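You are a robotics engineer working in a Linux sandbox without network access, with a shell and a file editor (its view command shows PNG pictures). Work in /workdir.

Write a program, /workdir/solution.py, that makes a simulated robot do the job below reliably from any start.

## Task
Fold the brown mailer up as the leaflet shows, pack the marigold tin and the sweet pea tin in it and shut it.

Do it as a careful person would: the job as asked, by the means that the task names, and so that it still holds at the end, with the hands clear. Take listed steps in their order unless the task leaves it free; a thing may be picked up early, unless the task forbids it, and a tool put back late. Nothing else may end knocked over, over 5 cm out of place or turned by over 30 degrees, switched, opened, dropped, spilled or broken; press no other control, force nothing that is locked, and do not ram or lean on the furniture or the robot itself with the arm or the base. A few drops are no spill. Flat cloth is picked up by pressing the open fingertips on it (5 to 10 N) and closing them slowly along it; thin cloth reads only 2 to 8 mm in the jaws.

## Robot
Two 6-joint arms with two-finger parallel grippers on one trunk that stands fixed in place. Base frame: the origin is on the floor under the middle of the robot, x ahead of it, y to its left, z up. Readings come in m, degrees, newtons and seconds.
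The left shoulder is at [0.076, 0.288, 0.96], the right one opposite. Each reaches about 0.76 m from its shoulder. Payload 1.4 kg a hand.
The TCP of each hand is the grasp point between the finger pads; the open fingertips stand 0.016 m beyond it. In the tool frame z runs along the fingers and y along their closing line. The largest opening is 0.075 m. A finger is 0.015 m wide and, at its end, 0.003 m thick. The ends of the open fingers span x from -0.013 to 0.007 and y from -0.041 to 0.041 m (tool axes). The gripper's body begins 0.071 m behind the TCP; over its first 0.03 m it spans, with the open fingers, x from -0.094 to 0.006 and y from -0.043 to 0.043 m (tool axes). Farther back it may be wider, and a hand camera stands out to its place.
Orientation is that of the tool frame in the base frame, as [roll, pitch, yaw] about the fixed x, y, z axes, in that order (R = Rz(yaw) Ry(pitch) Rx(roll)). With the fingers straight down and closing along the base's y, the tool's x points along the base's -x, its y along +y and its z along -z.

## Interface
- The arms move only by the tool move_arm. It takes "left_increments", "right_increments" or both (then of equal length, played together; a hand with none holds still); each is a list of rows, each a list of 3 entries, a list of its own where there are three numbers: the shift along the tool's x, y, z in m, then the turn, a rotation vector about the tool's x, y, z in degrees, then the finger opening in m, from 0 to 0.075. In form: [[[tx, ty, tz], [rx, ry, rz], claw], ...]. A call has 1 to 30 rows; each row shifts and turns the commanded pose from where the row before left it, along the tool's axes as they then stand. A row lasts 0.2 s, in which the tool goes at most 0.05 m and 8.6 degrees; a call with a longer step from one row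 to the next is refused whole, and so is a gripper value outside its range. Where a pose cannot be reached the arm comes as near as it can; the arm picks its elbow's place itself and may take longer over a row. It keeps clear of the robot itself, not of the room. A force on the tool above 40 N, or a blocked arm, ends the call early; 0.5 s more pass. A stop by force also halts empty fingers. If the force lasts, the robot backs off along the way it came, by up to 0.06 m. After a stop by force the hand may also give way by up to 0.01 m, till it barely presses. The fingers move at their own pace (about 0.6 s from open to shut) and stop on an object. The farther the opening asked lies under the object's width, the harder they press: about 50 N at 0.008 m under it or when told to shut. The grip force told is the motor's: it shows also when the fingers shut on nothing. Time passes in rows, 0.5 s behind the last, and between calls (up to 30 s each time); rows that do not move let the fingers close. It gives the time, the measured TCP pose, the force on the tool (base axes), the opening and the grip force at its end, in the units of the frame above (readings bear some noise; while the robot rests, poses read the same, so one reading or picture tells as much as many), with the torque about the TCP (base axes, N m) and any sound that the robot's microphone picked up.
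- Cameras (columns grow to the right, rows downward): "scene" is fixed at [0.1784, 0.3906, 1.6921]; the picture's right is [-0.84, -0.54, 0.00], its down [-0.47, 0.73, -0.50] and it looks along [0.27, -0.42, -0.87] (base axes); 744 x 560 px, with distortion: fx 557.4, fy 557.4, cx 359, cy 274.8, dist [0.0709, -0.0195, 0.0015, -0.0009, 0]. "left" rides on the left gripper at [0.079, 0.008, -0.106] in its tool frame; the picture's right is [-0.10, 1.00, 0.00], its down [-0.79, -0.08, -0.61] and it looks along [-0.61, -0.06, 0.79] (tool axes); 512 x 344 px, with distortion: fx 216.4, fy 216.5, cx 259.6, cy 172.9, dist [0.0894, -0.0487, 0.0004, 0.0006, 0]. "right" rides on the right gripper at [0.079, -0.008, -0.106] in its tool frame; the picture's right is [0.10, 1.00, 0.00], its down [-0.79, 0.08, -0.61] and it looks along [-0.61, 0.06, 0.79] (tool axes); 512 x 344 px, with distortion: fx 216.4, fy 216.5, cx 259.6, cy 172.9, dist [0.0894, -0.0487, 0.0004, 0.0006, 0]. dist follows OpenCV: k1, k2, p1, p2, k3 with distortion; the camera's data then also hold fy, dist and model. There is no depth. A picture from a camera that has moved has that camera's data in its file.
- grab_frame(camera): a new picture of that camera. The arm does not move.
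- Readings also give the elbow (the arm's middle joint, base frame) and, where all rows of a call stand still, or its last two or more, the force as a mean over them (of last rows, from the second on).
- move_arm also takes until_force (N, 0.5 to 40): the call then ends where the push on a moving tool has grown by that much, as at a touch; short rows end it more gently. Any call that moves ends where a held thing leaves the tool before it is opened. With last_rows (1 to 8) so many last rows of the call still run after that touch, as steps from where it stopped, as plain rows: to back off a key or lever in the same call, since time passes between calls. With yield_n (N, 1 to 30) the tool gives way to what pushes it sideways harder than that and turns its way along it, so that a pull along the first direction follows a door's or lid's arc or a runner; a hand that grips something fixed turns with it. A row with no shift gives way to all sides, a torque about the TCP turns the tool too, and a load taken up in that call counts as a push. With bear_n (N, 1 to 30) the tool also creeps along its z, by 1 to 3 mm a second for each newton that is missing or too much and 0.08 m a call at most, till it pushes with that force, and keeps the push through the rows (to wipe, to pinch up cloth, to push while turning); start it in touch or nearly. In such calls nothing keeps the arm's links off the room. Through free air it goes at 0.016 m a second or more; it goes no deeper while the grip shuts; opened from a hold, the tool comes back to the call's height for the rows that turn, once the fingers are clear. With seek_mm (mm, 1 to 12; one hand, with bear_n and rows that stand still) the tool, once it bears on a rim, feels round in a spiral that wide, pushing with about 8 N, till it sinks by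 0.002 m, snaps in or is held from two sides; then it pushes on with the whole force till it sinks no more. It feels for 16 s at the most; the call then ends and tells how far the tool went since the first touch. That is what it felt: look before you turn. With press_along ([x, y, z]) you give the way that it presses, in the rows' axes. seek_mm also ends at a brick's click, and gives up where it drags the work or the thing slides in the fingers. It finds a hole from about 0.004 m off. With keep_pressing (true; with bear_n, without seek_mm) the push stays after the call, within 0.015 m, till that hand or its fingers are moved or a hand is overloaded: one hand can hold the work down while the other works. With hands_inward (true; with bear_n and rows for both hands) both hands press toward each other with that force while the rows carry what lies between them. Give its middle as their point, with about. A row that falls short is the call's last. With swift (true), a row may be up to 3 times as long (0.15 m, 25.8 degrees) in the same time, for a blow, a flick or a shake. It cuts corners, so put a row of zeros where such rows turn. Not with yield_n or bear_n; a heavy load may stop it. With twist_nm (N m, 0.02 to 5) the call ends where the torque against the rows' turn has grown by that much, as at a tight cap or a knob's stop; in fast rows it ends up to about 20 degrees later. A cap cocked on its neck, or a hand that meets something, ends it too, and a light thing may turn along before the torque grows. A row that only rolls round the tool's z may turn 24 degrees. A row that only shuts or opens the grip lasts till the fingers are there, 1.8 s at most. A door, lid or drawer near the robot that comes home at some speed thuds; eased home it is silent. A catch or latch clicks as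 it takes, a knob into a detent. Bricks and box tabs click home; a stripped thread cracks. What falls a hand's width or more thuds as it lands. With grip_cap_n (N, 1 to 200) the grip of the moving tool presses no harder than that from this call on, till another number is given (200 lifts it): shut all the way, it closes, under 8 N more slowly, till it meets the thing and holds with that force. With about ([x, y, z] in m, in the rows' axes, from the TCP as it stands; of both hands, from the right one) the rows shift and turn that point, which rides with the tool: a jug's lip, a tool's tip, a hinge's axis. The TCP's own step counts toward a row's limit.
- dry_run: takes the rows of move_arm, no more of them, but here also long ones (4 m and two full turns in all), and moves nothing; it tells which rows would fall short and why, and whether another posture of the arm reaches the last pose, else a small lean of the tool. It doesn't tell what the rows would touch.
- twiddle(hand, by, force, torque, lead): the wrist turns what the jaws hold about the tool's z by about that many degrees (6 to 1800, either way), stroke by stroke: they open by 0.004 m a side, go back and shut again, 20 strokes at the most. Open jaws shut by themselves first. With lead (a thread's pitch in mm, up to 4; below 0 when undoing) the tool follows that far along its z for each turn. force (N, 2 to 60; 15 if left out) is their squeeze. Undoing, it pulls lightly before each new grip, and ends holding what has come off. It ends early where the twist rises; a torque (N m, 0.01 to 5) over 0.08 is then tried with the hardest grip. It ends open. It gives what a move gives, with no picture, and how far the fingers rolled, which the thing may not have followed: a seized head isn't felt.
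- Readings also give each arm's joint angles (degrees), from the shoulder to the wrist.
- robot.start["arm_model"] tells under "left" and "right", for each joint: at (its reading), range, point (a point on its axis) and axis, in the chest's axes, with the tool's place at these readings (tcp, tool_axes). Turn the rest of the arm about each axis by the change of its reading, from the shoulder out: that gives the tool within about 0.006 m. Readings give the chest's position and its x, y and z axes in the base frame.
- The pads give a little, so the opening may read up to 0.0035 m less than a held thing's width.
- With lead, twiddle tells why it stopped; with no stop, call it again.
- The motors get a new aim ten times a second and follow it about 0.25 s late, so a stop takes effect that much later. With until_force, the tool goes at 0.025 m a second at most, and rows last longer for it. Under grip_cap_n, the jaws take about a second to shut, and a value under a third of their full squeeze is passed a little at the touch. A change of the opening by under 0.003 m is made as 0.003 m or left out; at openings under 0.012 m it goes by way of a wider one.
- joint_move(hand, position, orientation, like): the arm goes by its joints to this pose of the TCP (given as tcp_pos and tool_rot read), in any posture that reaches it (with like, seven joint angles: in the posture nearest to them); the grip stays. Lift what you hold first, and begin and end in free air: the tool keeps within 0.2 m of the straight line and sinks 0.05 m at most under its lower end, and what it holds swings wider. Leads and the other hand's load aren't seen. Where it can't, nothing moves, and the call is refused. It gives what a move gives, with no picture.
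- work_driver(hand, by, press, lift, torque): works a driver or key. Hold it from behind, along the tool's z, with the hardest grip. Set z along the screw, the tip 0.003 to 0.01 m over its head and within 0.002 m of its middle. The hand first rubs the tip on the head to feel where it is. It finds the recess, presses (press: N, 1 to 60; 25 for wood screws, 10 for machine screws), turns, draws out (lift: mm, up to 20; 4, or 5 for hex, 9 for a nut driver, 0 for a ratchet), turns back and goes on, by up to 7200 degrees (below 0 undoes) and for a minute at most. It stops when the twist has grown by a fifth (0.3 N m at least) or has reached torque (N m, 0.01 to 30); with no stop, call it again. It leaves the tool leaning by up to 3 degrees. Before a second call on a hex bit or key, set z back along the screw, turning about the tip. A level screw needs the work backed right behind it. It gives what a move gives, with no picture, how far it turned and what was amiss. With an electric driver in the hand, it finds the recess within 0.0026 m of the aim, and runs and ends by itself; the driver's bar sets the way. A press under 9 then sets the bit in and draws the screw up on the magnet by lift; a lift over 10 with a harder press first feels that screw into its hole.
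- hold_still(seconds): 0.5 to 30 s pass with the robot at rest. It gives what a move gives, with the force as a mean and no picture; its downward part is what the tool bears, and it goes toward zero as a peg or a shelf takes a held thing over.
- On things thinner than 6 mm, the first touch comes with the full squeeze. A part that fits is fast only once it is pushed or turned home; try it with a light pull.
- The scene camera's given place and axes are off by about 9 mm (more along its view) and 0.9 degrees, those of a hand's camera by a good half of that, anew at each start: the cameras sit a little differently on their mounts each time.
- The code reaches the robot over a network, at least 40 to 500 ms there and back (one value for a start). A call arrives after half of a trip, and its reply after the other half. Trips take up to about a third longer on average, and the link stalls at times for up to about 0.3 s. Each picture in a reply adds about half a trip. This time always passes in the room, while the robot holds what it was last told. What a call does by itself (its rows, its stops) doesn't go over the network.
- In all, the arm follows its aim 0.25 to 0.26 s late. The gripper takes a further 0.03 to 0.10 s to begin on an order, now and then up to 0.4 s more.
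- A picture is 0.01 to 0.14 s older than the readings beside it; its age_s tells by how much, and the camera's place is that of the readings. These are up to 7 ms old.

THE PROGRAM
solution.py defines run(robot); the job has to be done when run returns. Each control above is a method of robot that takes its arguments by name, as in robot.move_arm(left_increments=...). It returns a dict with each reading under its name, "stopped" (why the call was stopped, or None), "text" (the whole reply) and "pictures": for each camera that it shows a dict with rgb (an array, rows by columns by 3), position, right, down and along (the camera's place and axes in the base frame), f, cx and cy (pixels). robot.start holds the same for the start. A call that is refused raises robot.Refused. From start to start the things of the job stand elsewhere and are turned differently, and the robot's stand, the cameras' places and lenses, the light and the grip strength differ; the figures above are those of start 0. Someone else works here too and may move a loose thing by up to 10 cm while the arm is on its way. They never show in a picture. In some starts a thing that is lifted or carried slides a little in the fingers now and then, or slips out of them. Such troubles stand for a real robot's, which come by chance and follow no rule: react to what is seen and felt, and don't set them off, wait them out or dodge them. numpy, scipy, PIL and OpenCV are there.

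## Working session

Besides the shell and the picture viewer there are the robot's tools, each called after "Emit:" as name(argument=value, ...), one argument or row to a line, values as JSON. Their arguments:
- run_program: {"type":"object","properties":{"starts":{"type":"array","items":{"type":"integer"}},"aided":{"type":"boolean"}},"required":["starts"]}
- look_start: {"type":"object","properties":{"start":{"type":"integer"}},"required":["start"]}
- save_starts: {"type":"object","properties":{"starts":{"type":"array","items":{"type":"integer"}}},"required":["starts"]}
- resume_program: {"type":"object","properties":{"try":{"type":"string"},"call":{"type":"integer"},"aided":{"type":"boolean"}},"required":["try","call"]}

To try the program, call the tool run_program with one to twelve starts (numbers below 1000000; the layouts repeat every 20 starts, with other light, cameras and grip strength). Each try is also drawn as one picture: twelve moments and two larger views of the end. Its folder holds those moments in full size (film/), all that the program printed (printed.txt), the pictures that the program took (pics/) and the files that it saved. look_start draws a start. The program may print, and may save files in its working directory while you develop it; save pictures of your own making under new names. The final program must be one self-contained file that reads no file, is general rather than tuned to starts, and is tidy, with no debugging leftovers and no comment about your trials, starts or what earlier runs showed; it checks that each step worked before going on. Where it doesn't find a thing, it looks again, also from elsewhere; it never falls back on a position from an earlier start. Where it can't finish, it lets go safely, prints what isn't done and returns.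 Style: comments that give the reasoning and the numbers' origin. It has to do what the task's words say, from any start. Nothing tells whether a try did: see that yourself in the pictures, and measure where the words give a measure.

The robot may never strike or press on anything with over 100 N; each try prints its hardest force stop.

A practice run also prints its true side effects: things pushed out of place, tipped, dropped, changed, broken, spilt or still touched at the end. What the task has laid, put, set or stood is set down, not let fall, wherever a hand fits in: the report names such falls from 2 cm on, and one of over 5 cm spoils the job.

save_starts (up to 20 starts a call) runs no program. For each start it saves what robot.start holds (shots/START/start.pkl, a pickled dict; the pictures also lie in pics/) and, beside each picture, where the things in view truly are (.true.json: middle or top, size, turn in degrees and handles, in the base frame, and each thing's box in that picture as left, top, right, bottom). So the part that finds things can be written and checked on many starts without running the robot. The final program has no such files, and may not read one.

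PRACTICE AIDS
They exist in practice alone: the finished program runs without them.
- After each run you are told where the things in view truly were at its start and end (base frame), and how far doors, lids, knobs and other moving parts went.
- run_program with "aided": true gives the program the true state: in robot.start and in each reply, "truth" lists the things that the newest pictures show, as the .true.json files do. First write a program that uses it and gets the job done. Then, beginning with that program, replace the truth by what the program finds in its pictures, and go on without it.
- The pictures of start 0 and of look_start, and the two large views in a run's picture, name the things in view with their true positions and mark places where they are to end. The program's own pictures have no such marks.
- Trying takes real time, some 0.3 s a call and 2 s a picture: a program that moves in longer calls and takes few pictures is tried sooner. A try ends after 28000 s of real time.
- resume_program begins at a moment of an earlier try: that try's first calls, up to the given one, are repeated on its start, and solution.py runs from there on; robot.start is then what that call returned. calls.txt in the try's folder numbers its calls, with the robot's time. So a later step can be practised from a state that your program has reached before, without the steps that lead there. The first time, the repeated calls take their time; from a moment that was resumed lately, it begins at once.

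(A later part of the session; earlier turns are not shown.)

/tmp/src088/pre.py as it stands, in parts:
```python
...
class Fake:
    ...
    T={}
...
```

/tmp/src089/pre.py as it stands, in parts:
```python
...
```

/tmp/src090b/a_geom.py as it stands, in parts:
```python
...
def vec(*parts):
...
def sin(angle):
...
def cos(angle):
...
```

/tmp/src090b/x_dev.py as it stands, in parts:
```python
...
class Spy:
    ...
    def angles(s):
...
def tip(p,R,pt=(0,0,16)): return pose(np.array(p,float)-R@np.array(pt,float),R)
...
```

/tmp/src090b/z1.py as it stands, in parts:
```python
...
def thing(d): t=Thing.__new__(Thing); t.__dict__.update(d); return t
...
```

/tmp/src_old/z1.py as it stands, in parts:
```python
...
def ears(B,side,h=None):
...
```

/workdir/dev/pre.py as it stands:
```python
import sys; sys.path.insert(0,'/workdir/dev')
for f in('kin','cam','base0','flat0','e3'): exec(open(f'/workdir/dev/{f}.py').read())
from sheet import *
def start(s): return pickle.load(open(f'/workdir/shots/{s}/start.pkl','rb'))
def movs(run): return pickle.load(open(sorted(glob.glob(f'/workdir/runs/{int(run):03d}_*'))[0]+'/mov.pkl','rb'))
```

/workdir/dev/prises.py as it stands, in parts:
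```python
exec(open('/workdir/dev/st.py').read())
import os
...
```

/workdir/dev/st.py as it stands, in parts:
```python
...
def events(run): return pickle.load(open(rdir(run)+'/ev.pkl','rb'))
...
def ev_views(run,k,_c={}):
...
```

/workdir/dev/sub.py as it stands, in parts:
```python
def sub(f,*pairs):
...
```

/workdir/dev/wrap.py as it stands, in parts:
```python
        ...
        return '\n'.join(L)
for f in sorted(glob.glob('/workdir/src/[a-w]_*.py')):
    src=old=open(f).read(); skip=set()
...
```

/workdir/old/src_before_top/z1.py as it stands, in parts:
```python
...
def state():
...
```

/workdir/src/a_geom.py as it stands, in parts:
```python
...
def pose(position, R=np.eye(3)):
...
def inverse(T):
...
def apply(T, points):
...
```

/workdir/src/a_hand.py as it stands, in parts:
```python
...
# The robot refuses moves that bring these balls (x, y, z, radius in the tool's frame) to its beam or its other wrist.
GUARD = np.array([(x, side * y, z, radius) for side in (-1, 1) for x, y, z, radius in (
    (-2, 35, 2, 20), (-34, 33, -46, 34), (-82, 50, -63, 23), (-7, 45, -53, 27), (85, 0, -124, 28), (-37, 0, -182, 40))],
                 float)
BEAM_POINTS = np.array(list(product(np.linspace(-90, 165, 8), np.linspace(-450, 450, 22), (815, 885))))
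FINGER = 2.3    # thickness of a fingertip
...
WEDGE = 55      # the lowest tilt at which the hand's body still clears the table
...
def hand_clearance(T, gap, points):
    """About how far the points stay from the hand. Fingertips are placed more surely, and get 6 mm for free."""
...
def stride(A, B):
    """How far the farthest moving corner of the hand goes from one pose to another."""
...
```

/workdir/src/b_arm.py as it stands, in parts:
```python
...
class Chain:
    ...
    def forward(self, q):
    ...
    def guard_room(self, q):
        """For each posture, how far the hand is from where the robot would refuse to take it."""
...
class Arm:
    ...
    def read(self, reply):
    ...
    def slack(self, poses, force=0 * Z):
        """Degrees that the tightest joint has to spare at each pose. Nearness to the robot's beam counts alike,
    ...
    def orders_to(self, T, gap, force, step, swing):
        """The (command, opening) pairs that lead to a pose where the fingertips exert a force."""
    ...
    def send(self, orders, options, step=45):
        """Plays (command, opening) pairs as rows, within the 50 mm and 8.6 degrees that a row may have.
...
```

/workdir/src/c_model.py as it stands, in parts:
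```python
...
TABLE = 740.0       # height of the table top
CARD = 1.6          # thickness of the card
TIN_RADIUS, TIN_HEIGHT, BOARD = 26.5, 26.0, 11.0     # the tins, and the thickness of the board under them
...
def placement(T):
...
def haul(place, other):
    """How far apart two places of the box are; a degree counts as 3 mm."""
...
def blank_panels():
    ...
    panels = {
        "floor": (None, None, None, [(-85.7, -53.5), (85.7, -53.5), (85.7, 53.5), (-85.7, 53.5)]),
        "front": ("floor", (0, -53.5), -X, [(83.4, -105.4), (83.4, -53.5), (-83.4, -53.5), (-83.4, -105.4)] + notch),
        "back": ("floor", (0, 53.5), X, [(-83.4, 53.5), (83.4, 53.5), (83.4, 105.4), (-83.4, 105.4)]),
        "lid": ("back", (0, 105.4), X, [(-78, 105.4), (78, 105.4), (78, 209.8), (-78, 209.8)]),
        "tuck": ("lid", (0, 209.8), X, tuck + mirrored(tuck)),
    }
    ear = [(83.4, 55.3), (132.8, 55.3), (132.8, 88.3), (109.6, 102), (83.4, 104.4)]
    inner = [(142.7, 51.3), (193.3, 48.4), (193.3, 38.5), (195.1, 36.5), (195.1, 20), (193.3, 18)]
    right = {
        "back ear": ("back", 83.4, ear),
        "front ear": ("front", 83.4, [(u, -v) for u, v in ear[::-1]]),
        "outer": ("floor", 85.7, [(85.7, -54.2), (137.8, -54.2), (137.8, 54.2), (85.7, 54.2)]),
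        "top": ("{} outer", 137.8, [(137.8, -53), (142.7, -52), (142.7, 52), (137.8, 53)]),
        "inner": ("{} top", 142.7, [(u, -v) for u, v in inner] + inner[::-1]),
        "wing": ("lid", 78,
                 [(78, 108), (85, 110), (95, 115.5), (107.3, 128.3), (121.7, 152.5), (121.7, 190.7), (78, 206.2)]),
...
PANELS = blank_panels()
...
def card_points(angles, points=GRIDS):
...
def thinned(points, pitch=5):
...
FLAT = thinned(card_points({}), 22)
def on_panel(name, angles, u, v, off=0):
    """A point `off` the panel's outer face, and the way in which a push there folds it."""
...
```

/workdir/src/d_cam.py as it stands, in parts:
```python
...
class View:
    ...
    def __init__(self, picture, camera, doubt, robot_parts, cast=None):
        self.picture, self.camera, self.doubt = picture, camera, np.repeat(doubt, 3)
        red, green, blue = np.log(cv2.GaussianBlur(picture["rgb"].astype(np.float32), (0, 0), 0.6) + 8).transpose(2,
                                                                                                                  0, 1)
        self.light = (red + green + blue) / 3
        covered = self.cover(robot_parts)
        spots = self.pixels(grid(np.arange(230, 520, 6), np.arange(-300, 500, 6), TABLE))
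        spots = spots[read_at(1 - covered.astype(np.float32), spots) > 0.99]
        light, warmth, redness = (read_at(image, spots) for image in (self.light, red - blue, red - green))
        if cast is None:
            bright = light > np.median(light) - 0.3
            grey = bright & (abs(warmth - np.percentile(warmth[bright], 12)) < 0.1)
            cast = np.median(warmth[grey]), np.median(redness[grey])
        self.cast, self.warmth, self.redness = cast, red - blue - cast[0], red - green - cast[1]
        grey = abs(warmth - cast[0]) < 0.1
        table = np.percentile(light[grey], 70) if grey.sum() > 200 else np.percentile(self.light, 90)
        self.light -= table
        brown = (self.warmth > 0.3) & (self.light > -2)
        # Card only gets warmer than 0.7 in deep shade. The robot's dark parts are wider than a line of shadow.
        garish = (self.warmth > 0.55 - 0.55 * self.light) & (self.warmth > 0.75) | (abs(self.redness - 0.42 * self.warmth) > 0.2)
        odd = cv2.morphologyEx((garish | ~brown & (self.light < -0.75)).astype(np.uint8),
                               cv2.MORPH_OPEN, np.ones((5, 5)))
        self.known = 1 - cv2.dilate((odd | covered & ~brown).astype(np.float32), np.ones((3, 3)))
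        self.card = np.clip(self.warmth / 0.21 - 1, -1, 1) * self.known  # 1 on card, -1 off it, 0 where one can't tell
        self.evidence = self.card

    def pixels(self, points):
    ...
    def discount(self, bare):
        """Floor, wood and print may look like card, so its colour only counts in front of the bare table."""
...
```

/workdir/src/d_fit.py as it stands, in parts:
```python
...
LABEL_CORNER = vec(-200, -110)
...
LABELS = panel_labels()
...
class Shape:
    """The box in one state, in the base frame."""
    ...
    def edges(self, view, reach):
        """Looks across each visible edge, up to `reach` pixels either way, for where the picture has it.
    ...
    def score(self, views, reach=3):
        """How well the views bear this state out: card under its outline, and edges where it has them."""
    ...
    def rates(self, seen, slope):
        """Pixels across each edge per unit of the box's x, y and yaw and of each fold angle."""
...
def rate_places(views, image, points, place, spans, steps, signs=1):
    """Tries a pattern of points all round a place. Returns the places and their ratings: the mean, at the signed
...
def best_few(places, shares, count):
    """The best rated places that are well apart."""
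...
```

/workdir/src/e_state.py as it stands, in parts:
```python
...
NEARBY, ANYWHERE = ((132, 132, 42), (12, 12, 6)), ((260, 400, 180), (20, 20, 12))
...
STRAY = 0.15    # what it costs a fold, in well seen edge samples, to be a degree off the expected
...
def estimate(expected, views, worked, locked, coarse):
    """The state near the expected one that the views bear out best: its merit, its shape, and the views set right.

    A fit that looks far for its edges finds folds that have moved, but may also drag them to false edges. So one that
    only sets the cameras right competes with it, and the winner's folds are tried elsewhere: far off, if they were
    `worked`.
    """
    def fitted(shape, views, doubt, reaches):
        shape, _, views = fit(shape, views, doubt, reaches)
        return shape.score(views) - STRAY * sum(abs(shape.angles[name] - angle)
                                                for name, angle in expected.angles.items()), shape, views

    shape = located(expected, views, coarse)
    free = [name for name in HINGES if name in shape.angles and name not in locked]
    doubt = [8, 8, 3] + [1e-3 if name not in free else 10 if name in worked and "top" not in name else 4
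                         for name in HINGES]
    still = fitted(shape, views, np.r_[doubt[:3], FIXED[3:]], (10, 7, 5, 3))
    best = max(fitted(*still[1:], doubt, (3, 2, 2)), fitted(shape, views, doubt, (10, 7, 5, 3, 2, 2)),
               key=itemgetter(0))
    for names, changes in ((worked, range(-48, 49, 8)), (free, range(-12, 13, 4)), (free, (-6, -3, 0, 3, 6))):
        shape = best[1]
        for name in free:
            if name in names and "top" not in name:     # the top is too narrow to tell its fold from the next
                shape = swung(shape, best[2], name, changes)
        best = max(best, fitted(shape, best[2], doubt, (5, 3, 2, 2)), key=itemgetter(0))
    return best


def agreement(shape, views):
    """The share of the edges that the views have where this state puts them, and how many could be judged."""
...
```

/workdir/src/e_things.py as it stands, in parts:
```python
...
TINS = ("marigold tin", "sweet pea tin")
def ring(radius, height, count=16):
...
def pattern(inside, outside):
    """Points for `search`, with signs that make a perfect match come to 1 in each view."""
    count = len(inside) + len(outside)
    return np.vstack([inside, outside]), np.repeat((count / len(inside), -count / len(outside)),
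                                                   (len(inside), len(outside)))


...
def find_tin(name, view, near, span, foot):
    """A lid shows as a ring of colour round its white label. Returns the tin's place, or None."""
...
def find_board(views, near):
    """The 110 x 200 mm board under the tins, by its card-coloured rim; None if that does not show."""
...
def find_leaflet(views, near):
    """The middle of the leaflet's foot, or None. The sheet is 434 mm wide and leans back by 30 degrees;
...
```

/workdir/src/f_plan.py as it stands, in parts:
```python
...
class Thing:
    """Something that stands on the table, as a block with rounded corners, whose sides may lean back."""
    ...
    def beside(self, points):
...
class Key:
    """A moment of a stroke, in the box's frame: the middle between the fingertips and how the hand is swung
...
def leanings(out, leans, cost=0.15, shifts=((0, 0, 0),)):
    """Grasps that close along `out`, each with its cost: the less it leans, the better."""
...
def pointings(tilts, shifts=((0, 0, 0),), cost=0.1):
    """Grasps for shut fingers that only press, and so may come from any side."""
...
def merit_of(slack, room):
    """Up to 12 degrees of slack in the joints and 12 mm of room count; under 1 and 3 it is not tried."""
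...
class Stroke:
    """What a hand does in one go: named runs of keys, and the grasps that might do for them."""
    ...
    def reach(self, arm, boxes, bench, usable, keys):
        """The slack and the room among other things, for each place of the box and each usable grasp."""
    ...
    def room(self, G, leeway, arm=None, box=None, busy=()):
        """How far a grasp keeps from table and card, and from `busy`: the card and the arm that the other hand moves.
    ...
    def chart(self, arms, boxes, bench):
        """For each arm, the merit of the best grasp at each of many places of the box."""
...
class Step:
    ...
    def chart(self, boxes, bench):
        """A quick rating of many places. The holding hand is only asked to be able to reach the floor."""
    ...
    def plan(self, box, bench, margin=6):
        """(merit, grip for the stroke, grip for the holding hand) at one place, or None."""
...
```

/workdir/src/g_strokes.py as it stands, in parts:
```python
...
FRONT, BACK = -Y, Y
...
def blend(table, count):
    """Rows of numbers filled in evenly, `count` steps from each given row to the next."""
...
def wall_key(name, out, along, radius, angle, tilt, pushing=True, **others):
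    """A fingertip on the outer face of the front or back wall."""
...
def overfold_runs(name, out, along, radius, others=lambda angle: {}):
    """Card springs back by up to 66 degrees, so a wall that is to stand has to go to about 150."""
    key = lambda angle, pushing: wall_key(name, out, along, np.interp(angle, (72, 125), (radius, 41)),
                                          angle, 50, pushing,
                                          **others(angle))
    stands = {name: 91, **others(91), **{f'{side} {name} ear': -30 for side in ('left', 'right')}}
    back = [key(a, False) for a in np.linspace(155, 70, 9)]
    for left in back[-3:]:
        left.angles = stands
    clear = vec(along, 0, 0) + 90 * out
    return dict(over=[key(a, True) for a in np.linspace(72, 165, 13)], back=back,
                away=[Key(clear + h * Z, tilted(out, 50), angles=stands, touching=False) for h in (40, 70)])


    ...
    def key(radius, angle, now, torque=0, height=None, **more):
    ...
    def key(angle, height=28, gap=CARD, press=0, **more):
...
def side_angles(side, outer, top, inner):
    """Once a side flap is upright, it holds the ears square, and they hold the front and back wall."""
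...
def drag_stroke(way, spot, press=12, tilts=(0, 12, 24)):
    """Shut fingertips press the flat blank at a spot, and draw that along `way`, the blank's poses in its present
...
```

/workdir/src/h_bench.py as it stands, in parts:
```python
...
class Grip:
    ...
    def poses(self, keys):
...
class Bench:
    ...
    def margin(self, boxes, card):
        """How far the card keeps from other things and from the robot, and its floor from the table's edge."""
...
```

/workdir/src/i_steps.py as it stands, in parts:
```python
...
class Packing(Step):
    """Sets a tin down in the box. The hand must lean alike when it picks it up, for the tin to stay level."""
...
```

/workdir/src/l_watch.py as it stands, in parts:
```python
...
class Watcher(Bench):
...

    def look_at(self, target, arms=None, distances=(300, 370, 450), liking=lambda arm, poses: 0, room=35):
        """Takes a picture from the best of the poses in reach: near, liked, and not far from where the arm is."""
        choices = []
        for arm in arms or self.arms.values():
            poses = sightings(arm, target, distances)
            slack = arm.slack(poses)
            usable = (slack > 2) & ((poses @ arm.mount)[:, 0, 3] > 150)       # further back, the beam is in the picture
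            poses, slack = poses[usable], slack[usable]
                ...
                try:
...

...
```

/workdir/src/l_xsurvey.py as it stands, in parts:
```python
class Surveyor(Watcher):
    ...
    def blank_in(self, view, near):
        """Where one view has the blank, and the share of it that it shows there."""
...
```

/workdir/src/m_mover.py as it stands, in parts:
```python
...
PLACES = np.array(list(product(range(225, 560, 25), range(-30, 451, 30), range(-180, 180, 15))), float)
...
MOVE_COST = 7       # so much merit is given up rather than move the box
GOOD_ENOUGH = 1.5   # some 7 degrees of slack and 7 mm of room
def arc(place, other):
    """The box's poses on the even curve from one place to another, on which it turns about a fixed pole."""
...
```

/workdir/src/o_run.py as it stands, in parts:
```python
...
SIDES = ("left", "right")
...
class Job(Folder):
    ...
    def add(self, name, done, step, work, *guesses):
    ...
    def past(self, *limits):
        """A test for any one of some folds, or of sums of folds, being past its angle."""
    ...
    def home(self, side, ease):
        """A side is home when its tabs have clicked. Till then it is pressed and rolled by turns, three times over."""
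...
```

```bash
cd /workdir; diff <(cat /tmp/srcpre/[a-w]_*.py) <(cat src/[a-w]_*.py) | grep '^>' | cut -c3-
```

```text
    (-2, 35, 2, 20), (-34, 33, -46, 34), (-82, 50, -63, 23), (-7, 45, -53, 27), (85, 0, -124, 28), (-37, 0, -182, 40))],
                 float)
        """Middles of the balls round wrist and forearm. The wrist's motors stand out in the arm's plane, not the
        hand's."""
        elbow = vec(*foot[:2], shoulder[2]) + (shoulder - foot)[0] * ahead + (top - shoulder)[2] * (sin(lift) * ahead +
                                                                                                    cos(lift) * Z)
        slack[near] = np.min([slack[near]] + [(self.chain.guard_room(each) - 5) / 2 for each in [q[near], *wound_up]],
                             0)
        self.send([order for station in stations for order in self.orders_to(*station, step, swing)],
                  options, min(45, 1.3 * step))
            ways = [(last, arm.orders_to(T, arm.opening, force, 45, 8)[-1][0])
                    for arm, last, (T, force) in zip(arms, pairs[-1], station)]
        """The command after a halt. A stop sets it to the measured pose; a row out of reach leaves it short of that
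        row's end."""
        "wing": ("lid", 78,
                 [(78, 108), (85, 110), (95, 115.5), (107.3, 128.3), (121.7, 152.5), (121.7, 190.7), (78, 206.2)]),
        red, green, blue = np.log(cv2.GaussianBlur(picture["rgb"].astype(np.float32), (0, 0), 0.6) + 8).transpose(2,
                                                                                                                  0, 1)
        odd = cv2.morphologyEx((garish | ~brown & (self.light < -0.75)).astype(np.uint8),
                               cv2.MORPH_OPEN, np.ones((5, 5)))
        self.card = np.clip(self.warmth / 0.21 - 1, -1, 1) * self.known  # 1 on card, -1 off it, 0 where one can't tell
        self.evidence = np.minimum(self.card, cv2.resize(bare(spots).reshape(pixels.shape[:2]).astype(np.float32),
                                                         (width, height)))
    u, v = np.moveaxis(np.round(2 * (np.clip(points[..., :2], LABEL_CORNER, (199, 264)) - LABEL_CORNER)).astype(int),
                       -1, 0)
        drop = np.where(inner[:, None],
                        abs(light[:, 1:-5] - light[:, 5:-1]) / 0.22 * (np.minimum(card[:, :-6], card[:, 6:]) > 0),
                cv2.fillPoly(mask, [np.round(4 * np.clip(view.pixels(points), -3000, 3000)).astype(np.int32)],
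                             1, shift=2)
        pivots = np.array([self.box[:3, 3]] +
                          [apply(T, (*PANELS[name][1], CARD / 2)) for name, T in zip(HINGES, self.poses[1:])])
            rates[:, count +
                  6 * k:][:, :6] = -np.c_[slope, np.radians(np.cross(shape.points[seen] - view.camera[:3, 3], slope))]
    """Tries a pattern of points all round a place. Returns the places and their ratings: the mean, at the signed
    points, of the image that `image` draws from a view, summed over the views."""
    A shot is (arm, joints, camera as seen in the blank's frame, its information, fingertips' marks and pixels,
    picture), a touch is (arm, joints, the tool's point that was on the card).
    spread = np.tile([1.5, 1.5, 1.5, 2.5, 2.5, 2.5, 4, 4, 4, 0.7, 0.7, 0.7, 2], len(arms))  # by the robot's data sheet
    return box, [np.linalg.norm(apply(arm.chain.forward(q + arm.offset) @ arm.mount @ inverse(camera),
                                      FLAT) - apply(box, FLAT), axis=1).mean()
    children = [child for child in shape.angles if PANELS[child][0] == name
                and np.array_equal(PANELS[child][2], PANELS[name][2])]
        for place in best_few(*rate_places(views, evidence, thinned(card_points(shape.angles), 28), places[0], *coarse),
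                              6):
    only sets the cameras right competes with it, and the winner's folds are tried elsewhere: far off, if they were
    `worked`.
        return shape.score(views) - STRAY * sum(abs(shape.angles[name] - angle)
                                                for name, angle in expected.angles.items()), shape, views
    doubt = [8, 8, 3] + [1e-3 if name not in free else 10 if name in worked and "top" not in name else 4
                         for name in HINGES]
    best = max(fitted(*still[1:], doubt, (3, 2, 2)), fitted(shape, views, doubt, (10, 7, 5, 3, 2, 2)),
               key=itemgetter(0))
    return np.vstack([inside, outside]), np.repeat((count / len(inside), -count / len(outside)),
                                                   (len(inside), len(outside)))
    """Pictures that are 1 on a tin's lid. The sweet pea's is purple. The marigold's is orange: redder than yellow
    cloth, and warmer than card, though by how much depends on the exposure."""
    return [np.clip((view.redness - 0.42 * view.warmth - 0.14) / 0.12, 0,
                    1) * (view.warmth < 0.25) * (view.light > -1.7)]
    rough = np.vstack([ring(23, top - 2), ring(38, top - 4), ring(5, top, 4)]), np.repeat((2.25, -2.25, -5.4),
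                                                                                          (16, 16, 4))
    rim = lambda u, v: [(a * u, b * v, BOARD)
                        for a, b in product(np.linspace(-1, 1, 7), repeat=2) if 1 in (abs(a), abs(b))]
    marks = pattern(on_sheet(list(product((-18, 0, 18), (-14, 4)))),
                    on_sheet([(-62, -24), (62, -24), (-62, 8), (62, 8), (50, 36)]))
            now, before, roll = arm.slack(poses, boxes[place, :3, :3] @ key.force), roll, arm.chain.rough(poses)[0][:,
                                                                                                                    5]
        # A quick test.
        if any(hand_clearance(self.keys[2].frame @ G, 0, points[::8]) + spare < 3 for points, spare in busy):
            merit = merit_of(slack[k],
                             min(room[k], self.room(self.grasps[k], bench.leeway, arm, box, busy))) - self.costs[k]
    """The jaws so many notches wider than a flap, the outer tip `reach` beyond its edge, then tilted about the inner
    tip."""
    key = lambda angle, pushing: wall_key(name, out, along, np.interp(angle, (72, 125), (radius, 41)),
                                          angle, 50, pushing,
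    It pushes low down, leans away from the ear and keeps the fingers' flare from its top edge: a push higher up would
    tip the wall in and jam the ear on the side flap. Behind, the hand has to come in under the lid's wing, and turns
    along to bring its wide side past it.
    # Toward the ear's tip, the hand has more room by the lid.
    grasps = [(G, cost + further / 4) for further in (0, 6, 12)
              for G, cost in leanings(X, range(-64, 65, 4), 0.1,
                                      [u * X - further * (out + 0.4 * Z) for u in (-84, 84)])]
        return Key((86.5 - gap / 2) * out + height * Z, gap=gap, force=-down * Z,
                   angles=side_angles(side, 90, top, inner))
        return Key(point + swing @ (back * Z - (gap + FINGER) / 2 * out), swing, gap,
                   (back == 0) * 2 * way, folds, **more)
                     near=[flap_key(side, 27, *now, 30, 46, 18, touching=False)],
                     over=[flap_key(side, *row, 46) for row in over])
        over = blend([(now, WEDGE, 75, hook(0)), (90, WEDGE, 75, hook(0)), (90, 48, 50, hook(62)),
                      (90, 28, 42, hook(82)),
                  shut=[astride(h, gap, 94 - 0.55 * gap, 94.5 - 0.65 * gap)
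                        for h, gap in ((15, 27), (24, 17), (27, 7))],
    return Stroke(leanings(BACK, range(-24, 25, 8), 0.3, [(0, v, 0) for v in (-20, -10, 0)]),
                  above=[key(50, touching=False)],
    away = [Key(vec(sign * u, 40, w), gap=70, angles={name: 95}, touching=u < 120)
            for u, w in ((62, 92), (100, 105), (135, 135))]
                  bend=[key(*row) for row in blend([now, bent], 10)],
                  back=[key(*row) for row in blend([bent, rest], 5)],
    """The front finger on the tuck's outer face, or `off` it; the hand so tilted that the other is `spare` over the
    lid."""
    # Past a right angle that push tends to open the lid, which the other finger, 55 mm from the hinge, has to make up
    # for.
    return Key(point + swing @ BACK * gap / 2, swing, gap, push * way + down * on_panel("lid", folds, 0, 0)[1],
               folds, **more)
                  near=[key(lid, tuck, 12, touching=False)],
                  draw=[key(*row) for row in blend([(lid, tuck), (58, tuck + 12)], 10)],
        return Key(on_panel("lid", folds, 0, 160, off)[0] + swing @ FRONT * gap / 2, swing, gap,
                   -down * Z, folds, **more)
    key = lambda height, moved=np.eye(4), gap=CARD, **more: Key(point + height * swing[:, 2],
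                                                                swing, gap, moved=moved, **more)
    """Shut fingertips press the flat blank at a spot, and draw that along `way`, the blank's poses in its present
    frame. The hand does not turn along. The card's friction on the table is some 0.45 of the press."""
    slide = [key(CARD, T, force=press * (0.45 * move / max(np.linalg.norm(move), 2) - Z))
             for T, move in zip(way, moves)]
    return Stroke(pointings(tilts), above=[key(60, touching=False)], near=[key(10)],
                  press=[key(CARD, force=-press * Z)],
        ways = [[first, a, *via, b, last]
                for a, b, via in product(self.exits(arm, first), self.exits(arm, last), ([], [rest]))]
                    least = min(least,
                                max(free, *(100 * (free - there) / (stride(end, P) + 1) for end, there in tight)))
        """A load's path, let down to 2 cm over the table where that is free: should the load slip, it won't fall
        far."""
    return Step(angles, wing_stroke(side, angles),
                floor_hold((-side_of(side) * u, v) for u in (0, 25, 50) for v in (-25, 0)))
    return Step(angles, tuck_stroke(angles, (back, -32, tuck), (back, -10, tuck)),
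                floor_hold(product((-45, 0, 45), (-30, -10))))
        shot, casts = (picture, arm.pose() @ arm.mount if arm else self.scene, self.doubts[camera],
                       parts), self.casts[camera]
        view.discount(lambda spots: np.all([spots[:, 0] > self.edge,
                                            np.linalg.norm(spots[:, :2] - (350, 100), axis=1) < 650] +
            _, shape, fitted = max((estimate(Shape(box, state.angles), views, worked, self.locked, coarse)
                                    for state in states),
        """A hand's own camera tells best where the box is for that hand, which is itself some mm from where it is
        read."""
        """Calibrates both arms and the scene camera, and returns the views. They disagree if the blank is moved
        meanwhile."""
            if sum(shot[0] is arm and miss < 6
                   for shot, miss in zip(shots, misses)) < 5 or sum(np.greater(misses, 6)) > 2:
            leaflet = find_leaflet([self.look_at(vec(x + 250, y, TABLE + 60), distances=(450, 520))[1]],
                                   (x + 300, y, 0))
        self.things[name], spot = Thing(place, vec(0, 0), TIN_RADIUS, foot + TIN_HEIGHT), apply(inverse(self.box),
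                                                                                                place[:3, 3])
            arm, view = self.look_at(vec(x, y, TABLE), distances=(400, 460), liking=lambda arm,
                                     poses: -poses[:, 0, 3] / 20)
            places = best_few(*rate_places(views, attrgetter("card"), FLAT, (380, 100, 0),
                                           (210, 420, 174), (21, 21, 12)), 10)
        unlike = lambda arm, poses: cdist(*(q * vec(1, 1, 1, 1, 1, 0.35)
                                            for q in (arm.chain.rough(poses)[0], postures))).min(1) / 3
            shots.append((arm, arm.q, seen[0], weights, marks[found],
                          np.reshape(list(compress(pixels, found)), (-1, 2)), view.picture))
DRAG_SPOTS = [(None, 115, 0), (None, 50, -35), ("front", 105, -75), ("back", 105, 75),
              ("back", 50, 130), ("back", 50, 190)]
            if haul(now, corner) > 5 and self.margin(np.vstack([arc(now, corner), arc(corner, goal)]),
                                                     card).min() > margin:
        # It takes both hands to fetch it back.
        for arm in self.arms.values() if self.angles.get("back", 0) < 70 else ():
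            margin = min(6, self.margin(self.box[None], card_points(self.angles, RIMS))[0] - 5)  # no worse than it lies
            if plan and (arrived or plan[0] - shunned(now) > min(chart.max() - MOVE_COST,
                                                                 GOOD_ENOUGH, promised - 3) - slides / 2):
        drag = lambda own, other: drag_stroke(way, spots[own],
                                              3 + 12 * lengths[own] / max(lengths[own], lengths[other]))
        """It is the pads' friction that drags the tabs home. Where a light squeeze gives too little, a harder one
        follows."""
        u = next((-np.sign(u) * np.clip(68 - abs(u), 36, 47) for u, _, _ in self.packed.values()),
                 72 * TINS.index(name) - 36)
        """The tuck's spring holds the soft arm back, which has to be made up for before the tuck goes down behind the
        wall."""
# `done` is asked with the degrees that a fold may fall short by; `guesses` are the folds after a success and after
# usual failures; `before` are the folds at its beginning if all goes as expected.
        return lambda ease: any(sum(self.angles.get(name, 0) for name in names) > angle - ease
                                for *names, angle in limits)
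        for name, *roots in (("left inner", "left outer"), ("right inner", "right outer"),
                             ("front", "front"), ("tuck", "back", "lid")):
        self.add("raise the back wall", self.past(("back", 83), ("left back ear", 15)),
                 partial(wall_step, "back"), self.raise_wall,
        self.add("raise the front wall", self.past(("front", 83), ("left front ear", 15)),
                 partial(wall_step, "front"), self.raise_wall,
            self.add(f"raise the {side} flap",
                     self.past((f"{side} outer", 30), (f"{side} top", f"{side} inner", HOOKED + 8)),
        """Each attempt makes a task 1 degree easier. Folds are seen to about 2 degrees, so one that has passed gets 4
        more."""
        return [task
                for task in self.tasks if not task.done(len(self.tried[task.name]) + 4 * (task.name in self.passed))]
        """A side flap only rolls over the ears and latches if their wall stands at 86 degrees or more. Then it holds
        it."""
        return self.angles.get(wall,
                               0) > 86.5 - len(self.tried[f"square the {wall} wall"]) or any(map(self.stands, SIDES))
```

```bash
cd /workdir; cp /tmp/srcpre/[a-w]_*.py src/; cat > /tmp/e3.py <<'E'
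import glob,textwrap
F={f:open(f).read().split('\n') for f in glob.glob('/workdir/src/[a-w]_*.py')}
def rep(prefix,new,n=1):
    hits=[(f,i) for f,L in F.items() for i,l in enumerate(L) if l.strip().startswith(prefix)]
    assert len(hits)==1,(prefix,hits)
    f,i=hits[0]; ind=' '*(len(F[f][i])-len(F[f][i].lstrip()))
    F[f][i:i+n]=[ind+l if l else l for l in new.split('\n')]
rep('GUARD = np.array','''GUARD = np.array([(x, side * y, z, radius) for side in (-1, 1)
                  for x, y, z, radius in ((-2, 35, 2, 20), (-34, 33, -46, 34), (-82, 50, -63, 23),
                                          (-7, 45, -53, 27), (85, 0, -124, 28), (-37, 0, -182, 40))], float)''',2)
rep('"""Middles of the balls round','"""Middles of the balls round wrist and forearm. The wrist\'s motors stand out in the arm\'s plane."""')
rep('elbow = vec(*foot[:2]','''upper_arm = (top - shoulder)[2] * (sin(lift) * ahead + cos(lift) * Z)
elbow = vec(*foot[:2], shoulder[2]) + (shoulder - foot)[0] * ahead + upper_arm''')
rep('slack[near] = np.min(','''for postures in [q[near], *wound_up]:
    slack[near] = np.minimum(slack[near], (self.chain.guard_room(postures) - 5) / 2)''')
rep('self.send([order for station','''orders = [order for station in stations for order in self.orders_to(*station, step, swing)]
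self.send(orders, options, min(45, 1.3 * step))''')
rep('"""The command after a halt','"""The command after a halt: the measured pose after a stop, or short of a row that was out of reach."""')
rep('inner = [(142.7, 51.3)','''wing = [(78, 108), (85, 110), (95, 115.5), (107.3, 128.3), (121.7, 152.5), (121.7, 190.7), (78, 206.2)]
inner = [(142.7, 51.3), (193.3, 48.4), (193.3, 38.5), (195.1, 36.5), (195.1, 20), (193.3, 18)]''')
rep('"wing": ("lid", 78','"wing": ("lid", 78, wing),')
rep('red, green, blue = np.log','''smooth = cv2.GaussianBlur(picture["rgb"].astype(np.float32), (0, 0), 0.6)
red, green, blue = np.log(smooth + 8).transpose(2, 0, 1)''')
rep('garish = (self.warmth','''garish = (self.warmth > 0.55 - 0.55 * self.light) & (self.warmth > 0.75)
odd = garish | (abs(self.redness - 0.42 * self.warmth) > 0.2) | ~brown & (self.light < -0.75)
odd = cv2.morphologyEx(odd.astype(np.uint8), cv2.MORPH_OPEN, np.ones((5, 5)))''',2)
rep('self.evidence = np.minimum(self.card','''counts = cv2.resize(bare(spots).reshape(pixels.shape[:2]).astype(np.float32), (width, height))
self.evidence = np.minimum(self.card, counts)''')
rep('u, v = np.moveaxis(np.round','''cells = np.round(2 * (np.clip(points[..., :2], LABEL_CORNER, (199, 264)) - LABEL_CORNER)).astype(int)
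return LABELS[cells[..., 1], cells[..., 0]]''',2)
rep('drop = np.where(inner[:, None]','''shading = abs(light[:, 1:-5] - light[:, 5:-1]) / 0.22 * (np.minimum(card[:, :-6], card[:, 6:]) > 0)
drop = np.where(inner[:, None], shading, (card[:, :-6] - card[:, 6:]) / 1.3)
drop = drop * (np.minimum(known[:, :-6], known[:, 6:]) > 0.9)''',2)
rep('cv2.fillPoly(mask, [np.round(4','''quarters = np.round(4 * np.clip(view.pixels(points), -3000, 3000))
cv2.fillPoly(mask, [quarters.astype(np.int32)], 1, shift=2)''')
rep('rates[:, count + 6 * k:]','''levers = shape.points[seen] - view.camera[:3, 3]
rates[:, count + 6 * k:][:, :6] = -np.c_[slope, np.radians(np.cross(levers, slope))]''')
rep('return box, [np.linalg.norm(apply(arm.chain','''seen = [arm.chain.forward(q + arm.offset) @ arm.mount @ inverse(camera) for arm, q, camera, *_ in shots]
return box, [np.linalg.norm(apply(T, FLAT) - apply(box, FLAT), axis=1).mean() for T in seen]''',2)
rep('spread = np.tile(','''# How far joints, camera mounts and fingers may be off, going by the errors that the robot's description gives.
spread = np.tile([1.5, 1.5, 1.5, 2.5, 2.5, 2.5, 4, 4, 4, 0.7, 0.7, 0.7, 2], len(arms))''')
rep('children = [child for child','''children = [child for child in shape.angles
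            if PANELS[child][0] == name and np.array_equal(PANELS[child][2], PANELS[name][2])]''')
rep('for place in best_few(*rate_places(views, evidence','''rated = rate_places(views, evidence, thinned(card_points(shape.angles), 28), places[0], *coarse)
for place in best_few(*rated, 6):''')
rep('A fit that looks far for its edges','''A fit that looks far for its edges finds folds that have moved, but may also drag them to false edges. So one that
only sets the cameras right competes with it, and the winner's folds are tried elsewhere: far off if `worked`.''',2)
rep('return shape.score(views) - STRAY','''strayed = sum(abs(shape.angles[name] - angle) for name, angle in expected.angles.items())
return shape.score(views) - STRAY * strayed, shape, views''')
rep('best = max(fitted(*still[1:]','''fits = fitted(*still[1:], doubt, (3, 2, 2)), fitted(shape, views, doubt, (10, 7, 5, 3, 2, 2))
best = max(fits, key=itemgetter(0))''')
rep('count = len(inside) + len(outside)','''counts = np.array([len(inside), len(outside)])
return np.vstack([inside, outside]), np.repeat(counts.sum() / counts * [1, -1], counts)''',2)
rep('return [np.clip((view.redness - 0.42','''purple = np.clip((view.redness - 0.42 * view.warmth - 0.14) / 0.12, 0, 1)
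return [purple * (view.warmth < 0.25) * (view.light > -1.7)]''')
rep('rough = np.vstack([ring(23','''rings = np.vstack([ring(23, top - 2), ring(38, top - 4), ring(5, top, 4)])
rough = rings, np.repeat((2.25, -2.25, -5.4), (16, 16, 4))''')
rep('rim = lambda u, v:','''square = [(a, b) for a, b in product(np.linspace(-1, 1, 7), repeat=2) if 1 in (abs(a), abs(b))]
rim = lambda u, v: [(a * u, b * v, BOARD) for a, b in square]''')
rep('now, before, roll = arm.slack(','''now = arm.slack(poses, boxes[place, :3, :3] @ key.force)
before, roll = roll, arm.chain.rough(poses)[0][:, 5]''')
rep('if any(hand_clearance(self.keys[2]','''if any(hand_clearance(self.keys[2].frame @ G, 0, points[::8]) + spare < 3 for points, spare in busy):
    return 0        # most grasps fail this quick test already''',2)
rep('merit = merit_of(slack[k], min(room[k]','''by_card = self.room(self.grasps[k], bench.leeway, arm, box, busy)
merit = merit_of(slack[k], min(room[k], by_card)) - self.costs[k]''')
rep('"""The jaws so many notches','"""The jaws so many notches wider than a flap, the outer tip `reach` beyond its edge, tilted about the inner tip."""')
rep('key = lambda angle, pushing: wall_key','''def key(angle, pushing):
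    return wall_key(name, out, along, np.interp(angle, (72, 125), (radius, 41)), angle, 50, pushing, **others(angle))
''',2)
rep('stands = {name: 91','stands = {name: 91, **others(91), **{f"{side} {name} ear": -30 for side in ("left", "right")}}')
rep('grasps = [(G, cost + further / 4)','''# Toward the ear's tip, the hand has more room by the lid.
spots = lambda further: [u * X - further * (out + 0.4 * Z) for u in (-84, 84)]
grasps = [(G, cost + further / 4) for further in (0, 6, 12)
          for G, cost in leanings(X, range(-64, 65, 4), 0.1, spots(further))]''',2)
rep('return Key((86.5 - gap / 2)','''folds = side_angles(side, 90, top, inner)
return Key((86.5 - gap / 2) * out + height * Z, gap=gap, force=-down * Z, angles=folds)''')
rep('return Key(point + swing @ (back * Z','''middle = point + swing @ (back * Z - (gap + FINGER) / 2 * out)
return Key(middle, swing, gap, (back == 0) * 2 * way, folds, **more)''')
rep('over = blend([(now, WEDGE, 75','''over = blend([(now, WEDGE, 75, hook(0)), (90, WEDGE, 75, hook(0)), (90, 48, 50, hook(62)),
              (90, 28, 42, hook(82)), (90, 8, 39, hook(106))], 4)''',2)
rep('return Stroke(leanings(BACK, range(-24, 25, 8)','''grasps = leanings(BACK, range(-24, 25, 8), 0.3, [(0, v, 0) for v in (-20, -10, 0)])
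return Stroke(grasps, above=[key(50, touching=False)], near=[key(8)], press=[key(1), key(0, force=-18 * Z)],
              away=[key(8), key(50, touching=False)])''',2)
rep('"""The front finger on the tuck','"""The front finger on the tuck\'s outer face, or `off` it; the other one is `spare` over the lid."""')
rep('# Past a right angle that push','# Past a right angle that push tends to open the lid; the other finger, 55 mm from the hinge, makes up for it.')
rep('return Key(point + swing @ BACK * gap / 2','''force = push * way + down * on_panel("lid", folds, 0, 0)[1]
return Key(point + swing @ BACK * gap / 2, swing, gap, force, folds, **more)''')
rep('return Key(on_panel("lid", folds, 0, 160','''point = on_panel("lid", folds, 0, 160, off)[0]
return Key(point + swing @ FRONT * gap / 2, swing, gap, -down * Z, folds, **more)''')
rep('key = lambda height, moved=np.eye(4), gap=CARD','''def key(height, moved=np.eye(4), gap=CARD, **more):
    return Key(point + height * swing[:, 2], swing, gap, moved=moved, **more)
''')
rep('return Stroke(pointings(tilts), above','''return Stroke(pointings(tilts), above=[key(60, touching=False)], near=[key(10)],
              press=[key(CARD, force=-press * Z)], slide=slide, away=[key(h, way[-1]) for h in (CARD, 10, 60)])''',2)
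rep('least = min(least, max(free, *(100','''growth = [100 * (free - there) / (stride(end, P) + 1) for end, there in tight]
least = min(least, max(free, *growth))''')
rep('"""A load\'s path, let down','"""A load\'s path, let down to 2 cm over the table where that is free, so that a load that slips falls little."""')
rep('shot, casts = (picture','''shot = picture, arm.pose() @ arm.mount if arm else self.scene, self.doubts[camera], parts
casts = self.casts[camera]''')
rep('view.discount(lambda spots','''view.discount(self.bare)
return view''',3)
rep('def look_at(self','''def bare(self, spots):
    """Which spots at the table's height are sure to be bare table: near its middle, and clear of all things."""
    on_table = (spots[:, 0] > self.edge) & (np.linalg.norm(spots[:, :2] - (350, 100), axis=1) < 650)
    return np.all([on_table] + [thing.beside(spots) > 12 for thing in self.things.values()], 0)

def look_at(self, target, arms=None, distances=(300, 370, 450), liking=lambda arm, poses: 0, room=35):''')
rep('_, shape, fitted = max((estimate','''estimates = [estimate(Shape(box, state.angles), views, worked, self.locked, coarse) for state in states]
_, shape, fitted = max(estimates, key=itemgetter(0))''',2)
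rep('"""A hand\'s own camera tells best','"""A hand is some mm from where it is read, so its own camera tells best where the box is for it."""')
rep('"""Calibrates both arms and the scene','"""Calibrates both arms and the scene camera, and returns the views. They disagree if the blank is moved."""')
rep('if sum(shot[0] is arm and miss < 6','''good = sum(shot[0] is arm and miss < 6 for shot, miss in zip(shots, misses))
if good < 5 or sum(np.greater(misses, 6)) > 2:''')
rep('leaflet = find_leaflet([self.look_at','''view = self.look_at(vec(x + 250, y, TABLE + 60), distances=(450, 520))[1]
leaflet = find_leaflet([view], (x + 300, y, 0))''')
rep('self.things[name], spot = Thing','''self.things[name] = Thing(place, vec(0, 0), TIN_RADIUS, foot + TIN_HEIGHT)
spot = apply(inverse(self.box), place[:3, 3])''')
rep('arm, view = self.look_at(vec(x, y, TABLE), distances=(400, 460), liking','''arm, view = self.look_at(vec(x, y, TABLE), None, (400, 460), lambda arm, poses: -poses[:, 0, 3] / 20)''')
rep('places = best_few(*rate_places(views, attrgetter','''rated = rate_places(views, attrgetter("card"), FLAT, (380, 100, 0), (210, 420, 174), (21, 21, 12))
found = [[(*self.blank_in(view, place), view) for view in views] for place in best_few(*rated, 10)]''',2)
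rep('unlike = lambda arm, poses','''def unlike(arm, poses):
    weights = vec(1, 1, 1, 1, 1, 0.35)
    return cdist(arm.chain.rough(poses)[0] * weights, postures * weights).min(1) / 3
''')
rep('shots.append((arm, arm.q, seen[0]','''pixels = np.reshape(list(compress(pixels, found)), (-1, 2))
shots.append((arm, arm.q, seen[0], weights, marks[found], pixels, view.picture))''')
rep('if haul(now, corner) > 5 and','''way = np.vstack([arc(now, corner), arc(corner, goal)])
if haul(now, corner) > 5 and self.margin(way, card).min() > margin:''')
rep('for arm in self.arms.values() if self.angles.get("back"','''if self.angles.get("back", 0) < 70:     # it takes both hands to fetch a flat blank back
    for arm in self.arms.values():
        worth -= np.interp(cdist(PLACES[:, :2], arm.chain.points[:1, :2])[:, 0], (620, 760), (0, 8))''',2)
rep('if plan and (arrived or plan[0]','''wanted = min(chart.max() - MOVE_COST, GOOD_ENOUGH, promised - 3) - slides / 2
if plan and (arrived or plan[0] - shunned(now) > wanted):''')
rep('drag = lambda own, other','''press = lambda own, other: 3 + 12 * lengths[own] / max(lengths[own], lengths[other])
drag = lambda own, other: drag_stroke(way, spots[own], press(own, other))''')
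rep('"""It is the pads\' friction','"""The pads\' friction drags the tabs home. Where a light squeeze gives too little, a harder one follows."""')
rep('u = next((-np.sign(u)','''beside = [-np.sign(u) * np.clip(68 - abs(u), 36, 47) for u, _, _ in self.packed.values()]
return Packing(angles, name, (beside[0] if beside else 72 * TINS.index(name) - 36, -3), self)''',2)
rep('"""The tuck\'s spring holds the soft','"""The tuck\'s spring holds the soft arm back, which is made up for before the tuck goes down behind the wall."""')
rep('self.add("raise the back wall"','''self.add("raise the back wall", self.past(("back", 83), ("left back ear", 15)),
         partial(wall_step, "back"), self.raise_wall,''')
rep('self.add("raise the front wall"','''self.add("raise the front wall", self.past(("front", 83), ("left front ear", 15)),
         partial(wall_step, "front"), self.raise_wall, {"front": 95, **ears("front")})''',2)
rep('"""Each attempt makes a task 1 degree','''"""Each attempt makes a task 1 degree easier. One that has passed gets 4 more, as folds are seen to about 2."""
ease = lambda task: len(self.tried[task.name]) + 4 * (task.name in self.passed)
return [task for task in self.tasks if not task.done(ease(task))]''',2)
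rep('"""A side flap only rolls over','''"""A side flap only rolls over the ears and latches if their wall stands at 86 degrees; then it holds it."""
least = 86.5 - len(self.tried[f"square the {wall} wall"])
return self.angles.get(wall, 0) > least or any(map(self.stands, SIDES))''',2)
for f,L in F.items(): open(f,'w').write('\n'.join(L))
E
python3 /tmp/e3.py && rm -rf /tmp/srcpre2 && cp -r src /tmp/srcpre2 && python3 dev/wrap.py; diff <(cat /tmp/srcpre2/[a-w]_*.py) <(cat src/[a-w]_*.py) | grep '^>' | cut -c3-
```

```text
            ways = [(last, arm.orders_to(T, arm.opening, force, 45, 8)[-1][0])
                    for arm, last, (T, force) in zip(arms, pairs[-1], station)]
        self.card = np.clip(self.warmth / 0.21 - 1, -1, 1) * self.known  # 1 on card, -1 off it, 0 where one can't tell
        pivots = np.array([self.box[:3, 3]] +
                          [apply(T, (*PANELS[name][1], CARD / 2)) for name, T in zip(HINGES, self.poses[1:])])
    """Tries a pattern of points all round a place. Returns the places and their ratings: the mean, at the signed
    points, of the image that `image` draws from a view, summed over the views."""
    A shot is (arm, joints, camera as seen in the blank's frame, its information, fingertips' marks and pixels,
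    picture), a touch is (arm, joints, the tool's point that was on the card).
    doubt = [8, 8, 3] + [1e-3 if name not in free else 10 if name in worked and "top" not in name else 4
                         for name in HINGES]
    """Pictures that are 1 on a tin's lid. The sweet pea's is purple. The marigold's is orange: redder than yellow
    cloth, and warmer than card, though by how much depends on the exposure."""
    marks = pattern(on_sheet(list(product((-18, 0, 18), (-14, 4)))),
                    on_sheet([(-62, -24), (62, -24), (-62, 8), (62, 8), (50, 36)]))
        return wall_key(name, out, along, np.interp(angle, (72, 125), (radius, 41)), angle, 50,
                        pushing, **others(angle))
    It pushes low down, leans away from the ear and keeps the fingers' flare from its top edge: a push higher up would
    tip the wall in and jam the ear on the side flap. Behind, the hand has to come in under the lid's wing, and turns
    along to bring its wide side past it.
                     near=[flap_key(side, 27, *now, 30, 46, 18, touching=False)],
                     over=[flap_key(side, *row, 46) for row in over])
                  shut=[astride(h, gap, 94 - 0.55 * gap, 94.5 - 0.65 * gap)
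                        for h, gap in ((15, 27), (24, 17), (27, 7))],
    away = [Key(vec(sign * u, 40, w), gap=70, angles={name: 95}, touching=u < 120)
            for u, w in ((62, 92), (100, 105), (135, 135))]
                  bend=[key(*row) for row in blend([now, bent], 10)],
                  back=[key(*row) for row in blend([bent, rest], 5)],
                  near=[key(lid, tuck, 12, touching=False)],
                  draw=[key(*row) for row in blend([(lid, tuck), (58, tuck + 12)], 10)],
    """Shut fingertips press the flat blank at a spot, and draw that along `way`, the blank's poses in its present
    frame. The hand does not turn along. The card's friction on the table is some 0.45 of the press."""
    slide = [key(CARD, T, force=press * (0.45 * move / max(np.linalg.norm(move), 2) - Z))
             for T, move in zip(way, moves)]
        ways = [[first, a, *via, b, last]
                for a, b, via in product(self.exits(arm, first), self.exits(arm, last), ([], [rest]))]
    return Step(angles, wing_stroke(side, angles),
                floor_hold((-side_of(side) * u, v) for u in (0, 25, 50) for v in (-25, 0)))
    return Step(angles, tuck_stroke(angles, (back, -32, tuck), (back, -10, tuck)),
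                floor_hold(product((-45, 0, 45), (-30, -10))))
DRAG_SPOTS = [(None, 115, 0), (None, 50, -35), ("front", 105, -75), ("back", 105, 75),
              ("back", 50, 130), ("back", 50, 190)]
            margin = min(6, self.margin(self.box[None], card_points(self.angles, RIMS))[0] - 5)  # no worse than it lies
# `done` is asked with the degrees that a fold may fall short by; `guesses` are the folds after a success and after
# usual failures; `before` are the folds at its beginning if all goes as expected.
        return lambda ease: any(sum(self.angles.get(name, 0) for name in names) > angle - ease
                                for *names, angle in limits)
        for name, *roots in (("left inner", "left outer"), ("right inner", "right outer"),
                             ("front", "front"), ("tuck", "back", "lid")):
            self.add(f"raise the {side} flap",
                     self.past((f"{side} outer", 30), (f"{side} top", f"{side} inner", HOOKED + 8)),
```

```bash
cd /workdir; python3 - <<'E'
exec(open('/workdir/dev/sub.py').read())
sub('g_strokes.py',("""        return wall_key(name, out, along, np.interp(angle, (72, 125), (radius, 41)), angle, 50,
                        pushing, **others(angle))
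""","""        lever = np.interp(angle, (72, 125), (radius, 41))
        return wall_key(name, out, along, lever, angle, 50, pushing, **others(angle))
"""))
E
./mk.sh z1.py; cp solution.py /tmp/solA.py; cat mockall.sh; time ./mockall.sh /tmp/solA.py 1 19 4; cat /tmp/mockall.txt | cut -c1-400
```

```text
#!/bin/bash
# usage: mockall.sh solfile starts...
S=$1; shift; export OMP_NUM_THREADS=1 OPENBLAS_NUM_THREADS=1 SOL=$S
printf '%s\n' "$@" | xargs -P2 -I{} sh -c 'python3 /workdir/dev/mockbot.py {} 2>&1 | tr "\n" " " | cut -c1-330; echo' > /tmp/mockall.txt 2>&1
DONE 603 calls, cpu 142 again: {} help 0  mock 19 sim 1503 s, 575 calls, 28 pics, cpu 144 s 

DONE 651 calls, cpu 240 again: {} help 0  mock 1 sim 1678 s, 623 calls, 28 pics, cpu 243 s 

DONE 604 calls, cpu 193 again: {} help 0  mock 4 sim 1526 s, 576 calls, 28 pics, cpu 195 s 

real	5m39.941s
user	9m20.754s
sys	0m16.374s
```

```bash
cd /workdir; cat dev/st.py | cut -c1-260 | head -40
```

```text
exec(open('/workdir/dev/vis.py').read())
def job_at(path,n,s=17):
    S=pickle.load(open((path if path[0]=='/' else rdir(path))+'/states.pkl','rb')); ck=pickle.loads(S[n]); B=Job(Fake(s))
    for h,d in ck['arms'].items(): a=B.arms[h]; a.chain.__dict__.update(d.pop('chain')); a.__dict__.update(d)
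    B.__dict__.update(ck['obj']); B.things={n:thing(t) for n,t in B.things.items()}; return B
def thing(d): t=Thing.__new__(Thing); t.__dict__.update(d); return t
def events(run): return pickle.load(open(rdir(run)+'/ev.pkl','rb'))
ints=lambda v:','.join('%.0f'%x for x in v)
def ev_views(run,k,_c={}):
    if run not in _c: _c[run]=(load(run),events(run))
    L,E=_c[run]; e=E[k]; s=int(run.split('start')[1])%20; A={h:Arm(Fake(s),h) for h in('left','right')}; V=[]
    things=[thing(t) for t in e['things'].values()]
    for l in L[e['first']:e['last']]:
        v=mkview(l,A,l.get('cast'),l.get('doubt')); v.name=l['cam']
        v.discount(lambda spots: np.all([spots[:,0]>e['edge'],np.linalg.norm(spots[:,:2]-(350,100),axis=1)<650]+[t.beside(spots)>12 for t in things],0)); V.append(v)
    return e,V
def save(im,p='/tmp/a.png'): cv2.imwrite(p,np.ascontiguousarray(im[...,::-1]))
```

```bash
cd /workdir; grep -n "src" dev/vis.py | head -3; cat > /tmp/cmp.py <<'E'
import sys
t=open('/workdir/dev/vis.py').read().replace('/workdir/src',sys.argv[1]); exec(t); exec(open('/workdir/dev/st.py').read().split('\n',1)[1])
print('Arm.travel' if hasattr(Arm,'travel') else 'new')
run='090_start84'; E=events(run); ks=[k for k,e in enumerate(E) if e['kind']=='inspect' and e['guesses']]
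for k in ks[3],ks[15],ks[-3]:
    e,V=ev_views(run,k); m,s,f=estimate(Shape(e['box'],{**e['angles'],**e['guesses'][0]}),V,set(e['guesses'][0]),e['locked'],NEARBY if k==ks[3] else None)
    print('%.4f'%m,placement(s.box).round(3),'%.3f'%sum(s.angles.values()),agreement(s,f))
e,V=ev_views(run,ks[3]); print([placement(find_tin(n,V[-1],(400,-200),300,BOARD)) for n in TINS])
b=e['things']['board']; print(find_board(V[-1:],placement(b['place'])))
E
python3 /tmp/cmp.py /tmp/src090b & python3 /tmp/cmp.py /workdir/src > /tmp/o2.txt; wait; cat /tmp/o2.txt
```

```text
1:exec(open('/workdir/src/pre.py').read()); import time
new
3323.8001 [ 362.7  136.9 -117.9] 38.782 (np.float64(0.9273873969317187), np.float64(453.4906771324039))
3077.6511 [376.  183.9 -89.3] 1100.350 (np.float64(0.7920287463169877), np.float64(624.3085967362094))
2342.9777 [326.5  93.7 -75.2] 1305.806 (np.float64(0.7457618488971062), np.float64(827.8423747388576))
[array([ 490., -136.,    0.]), array([400.5, -97. ,   0. ])]
[[  -0.4    0.9    0.   444.8]
 [  -0.9   -0.4    0.  -115.8]
 [   0.     0.     1.   740. ]
 [   0.     0.     0.     1. ]]
new
3323.8001 [ 362.7  136.9 -117.9] 38.782 (np.float64(0.9273873969317187), np.float64(453.4906771324039))
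3077.6511 [376.  183.9 -89.3] 1100.350 (np.float64(0.7920287463169877), np.float64(624.3085967362094))
2342.9777 [326.5  93.7 -75.2] 1305.806 (np.float64(0.7457618488971062), np.float64(827.8423747388576))
[array([ 490., -136.,    0.]), array([400.5, -97. ,   0. ])]
[[  -0.4    0.9    0.   444.8]
 [  -0.9   -0.4    0.  -115.8]
 [   0.     0.     1.   740. ]
 [   0.     0.     0.     1. ]]
```

```bash
cd /workdir; grep -n "src" src/pre.py | cut -c1-200; sed -i 's#/workdir/src#/tmp/src090b#g' /tmp/src090b/pre.py; python3 /tmp/cmp.py /tmp/src090b
```

```text
2:for f in sorted(glob.glob('/workdir/src/[a-w]_*.py'))+['/workdir/src/x_dev.py']: exec(compile(open(f).read(),f,'exec'))
Arm.travel
3323.8001 [ 362.7  136.9 -117.9] 38.782 (np.float64(0.9273873969317187), np.float64(453.4906771324039))
3077.6511 [376.  183.9 -89.3] 1100.350 (np.float64(0.7920287463169877), np.float64(624.3085967362094))
2342.9777 [326.5  93.7 -75.2] 1305.806 (np.float64(0.7457618488971062), np.float64(827.8423747388576))
[array([ 490., -136.,    0.]), array([400.5, -97. ,   0. ])]
[[  -0.4    0.9    0.   444.8]
 [  -0.9   -0.4    0.  -115.8]
 [   0.     0.     1.   740. ]
 [   0.     0.     0.     1. ]]
```

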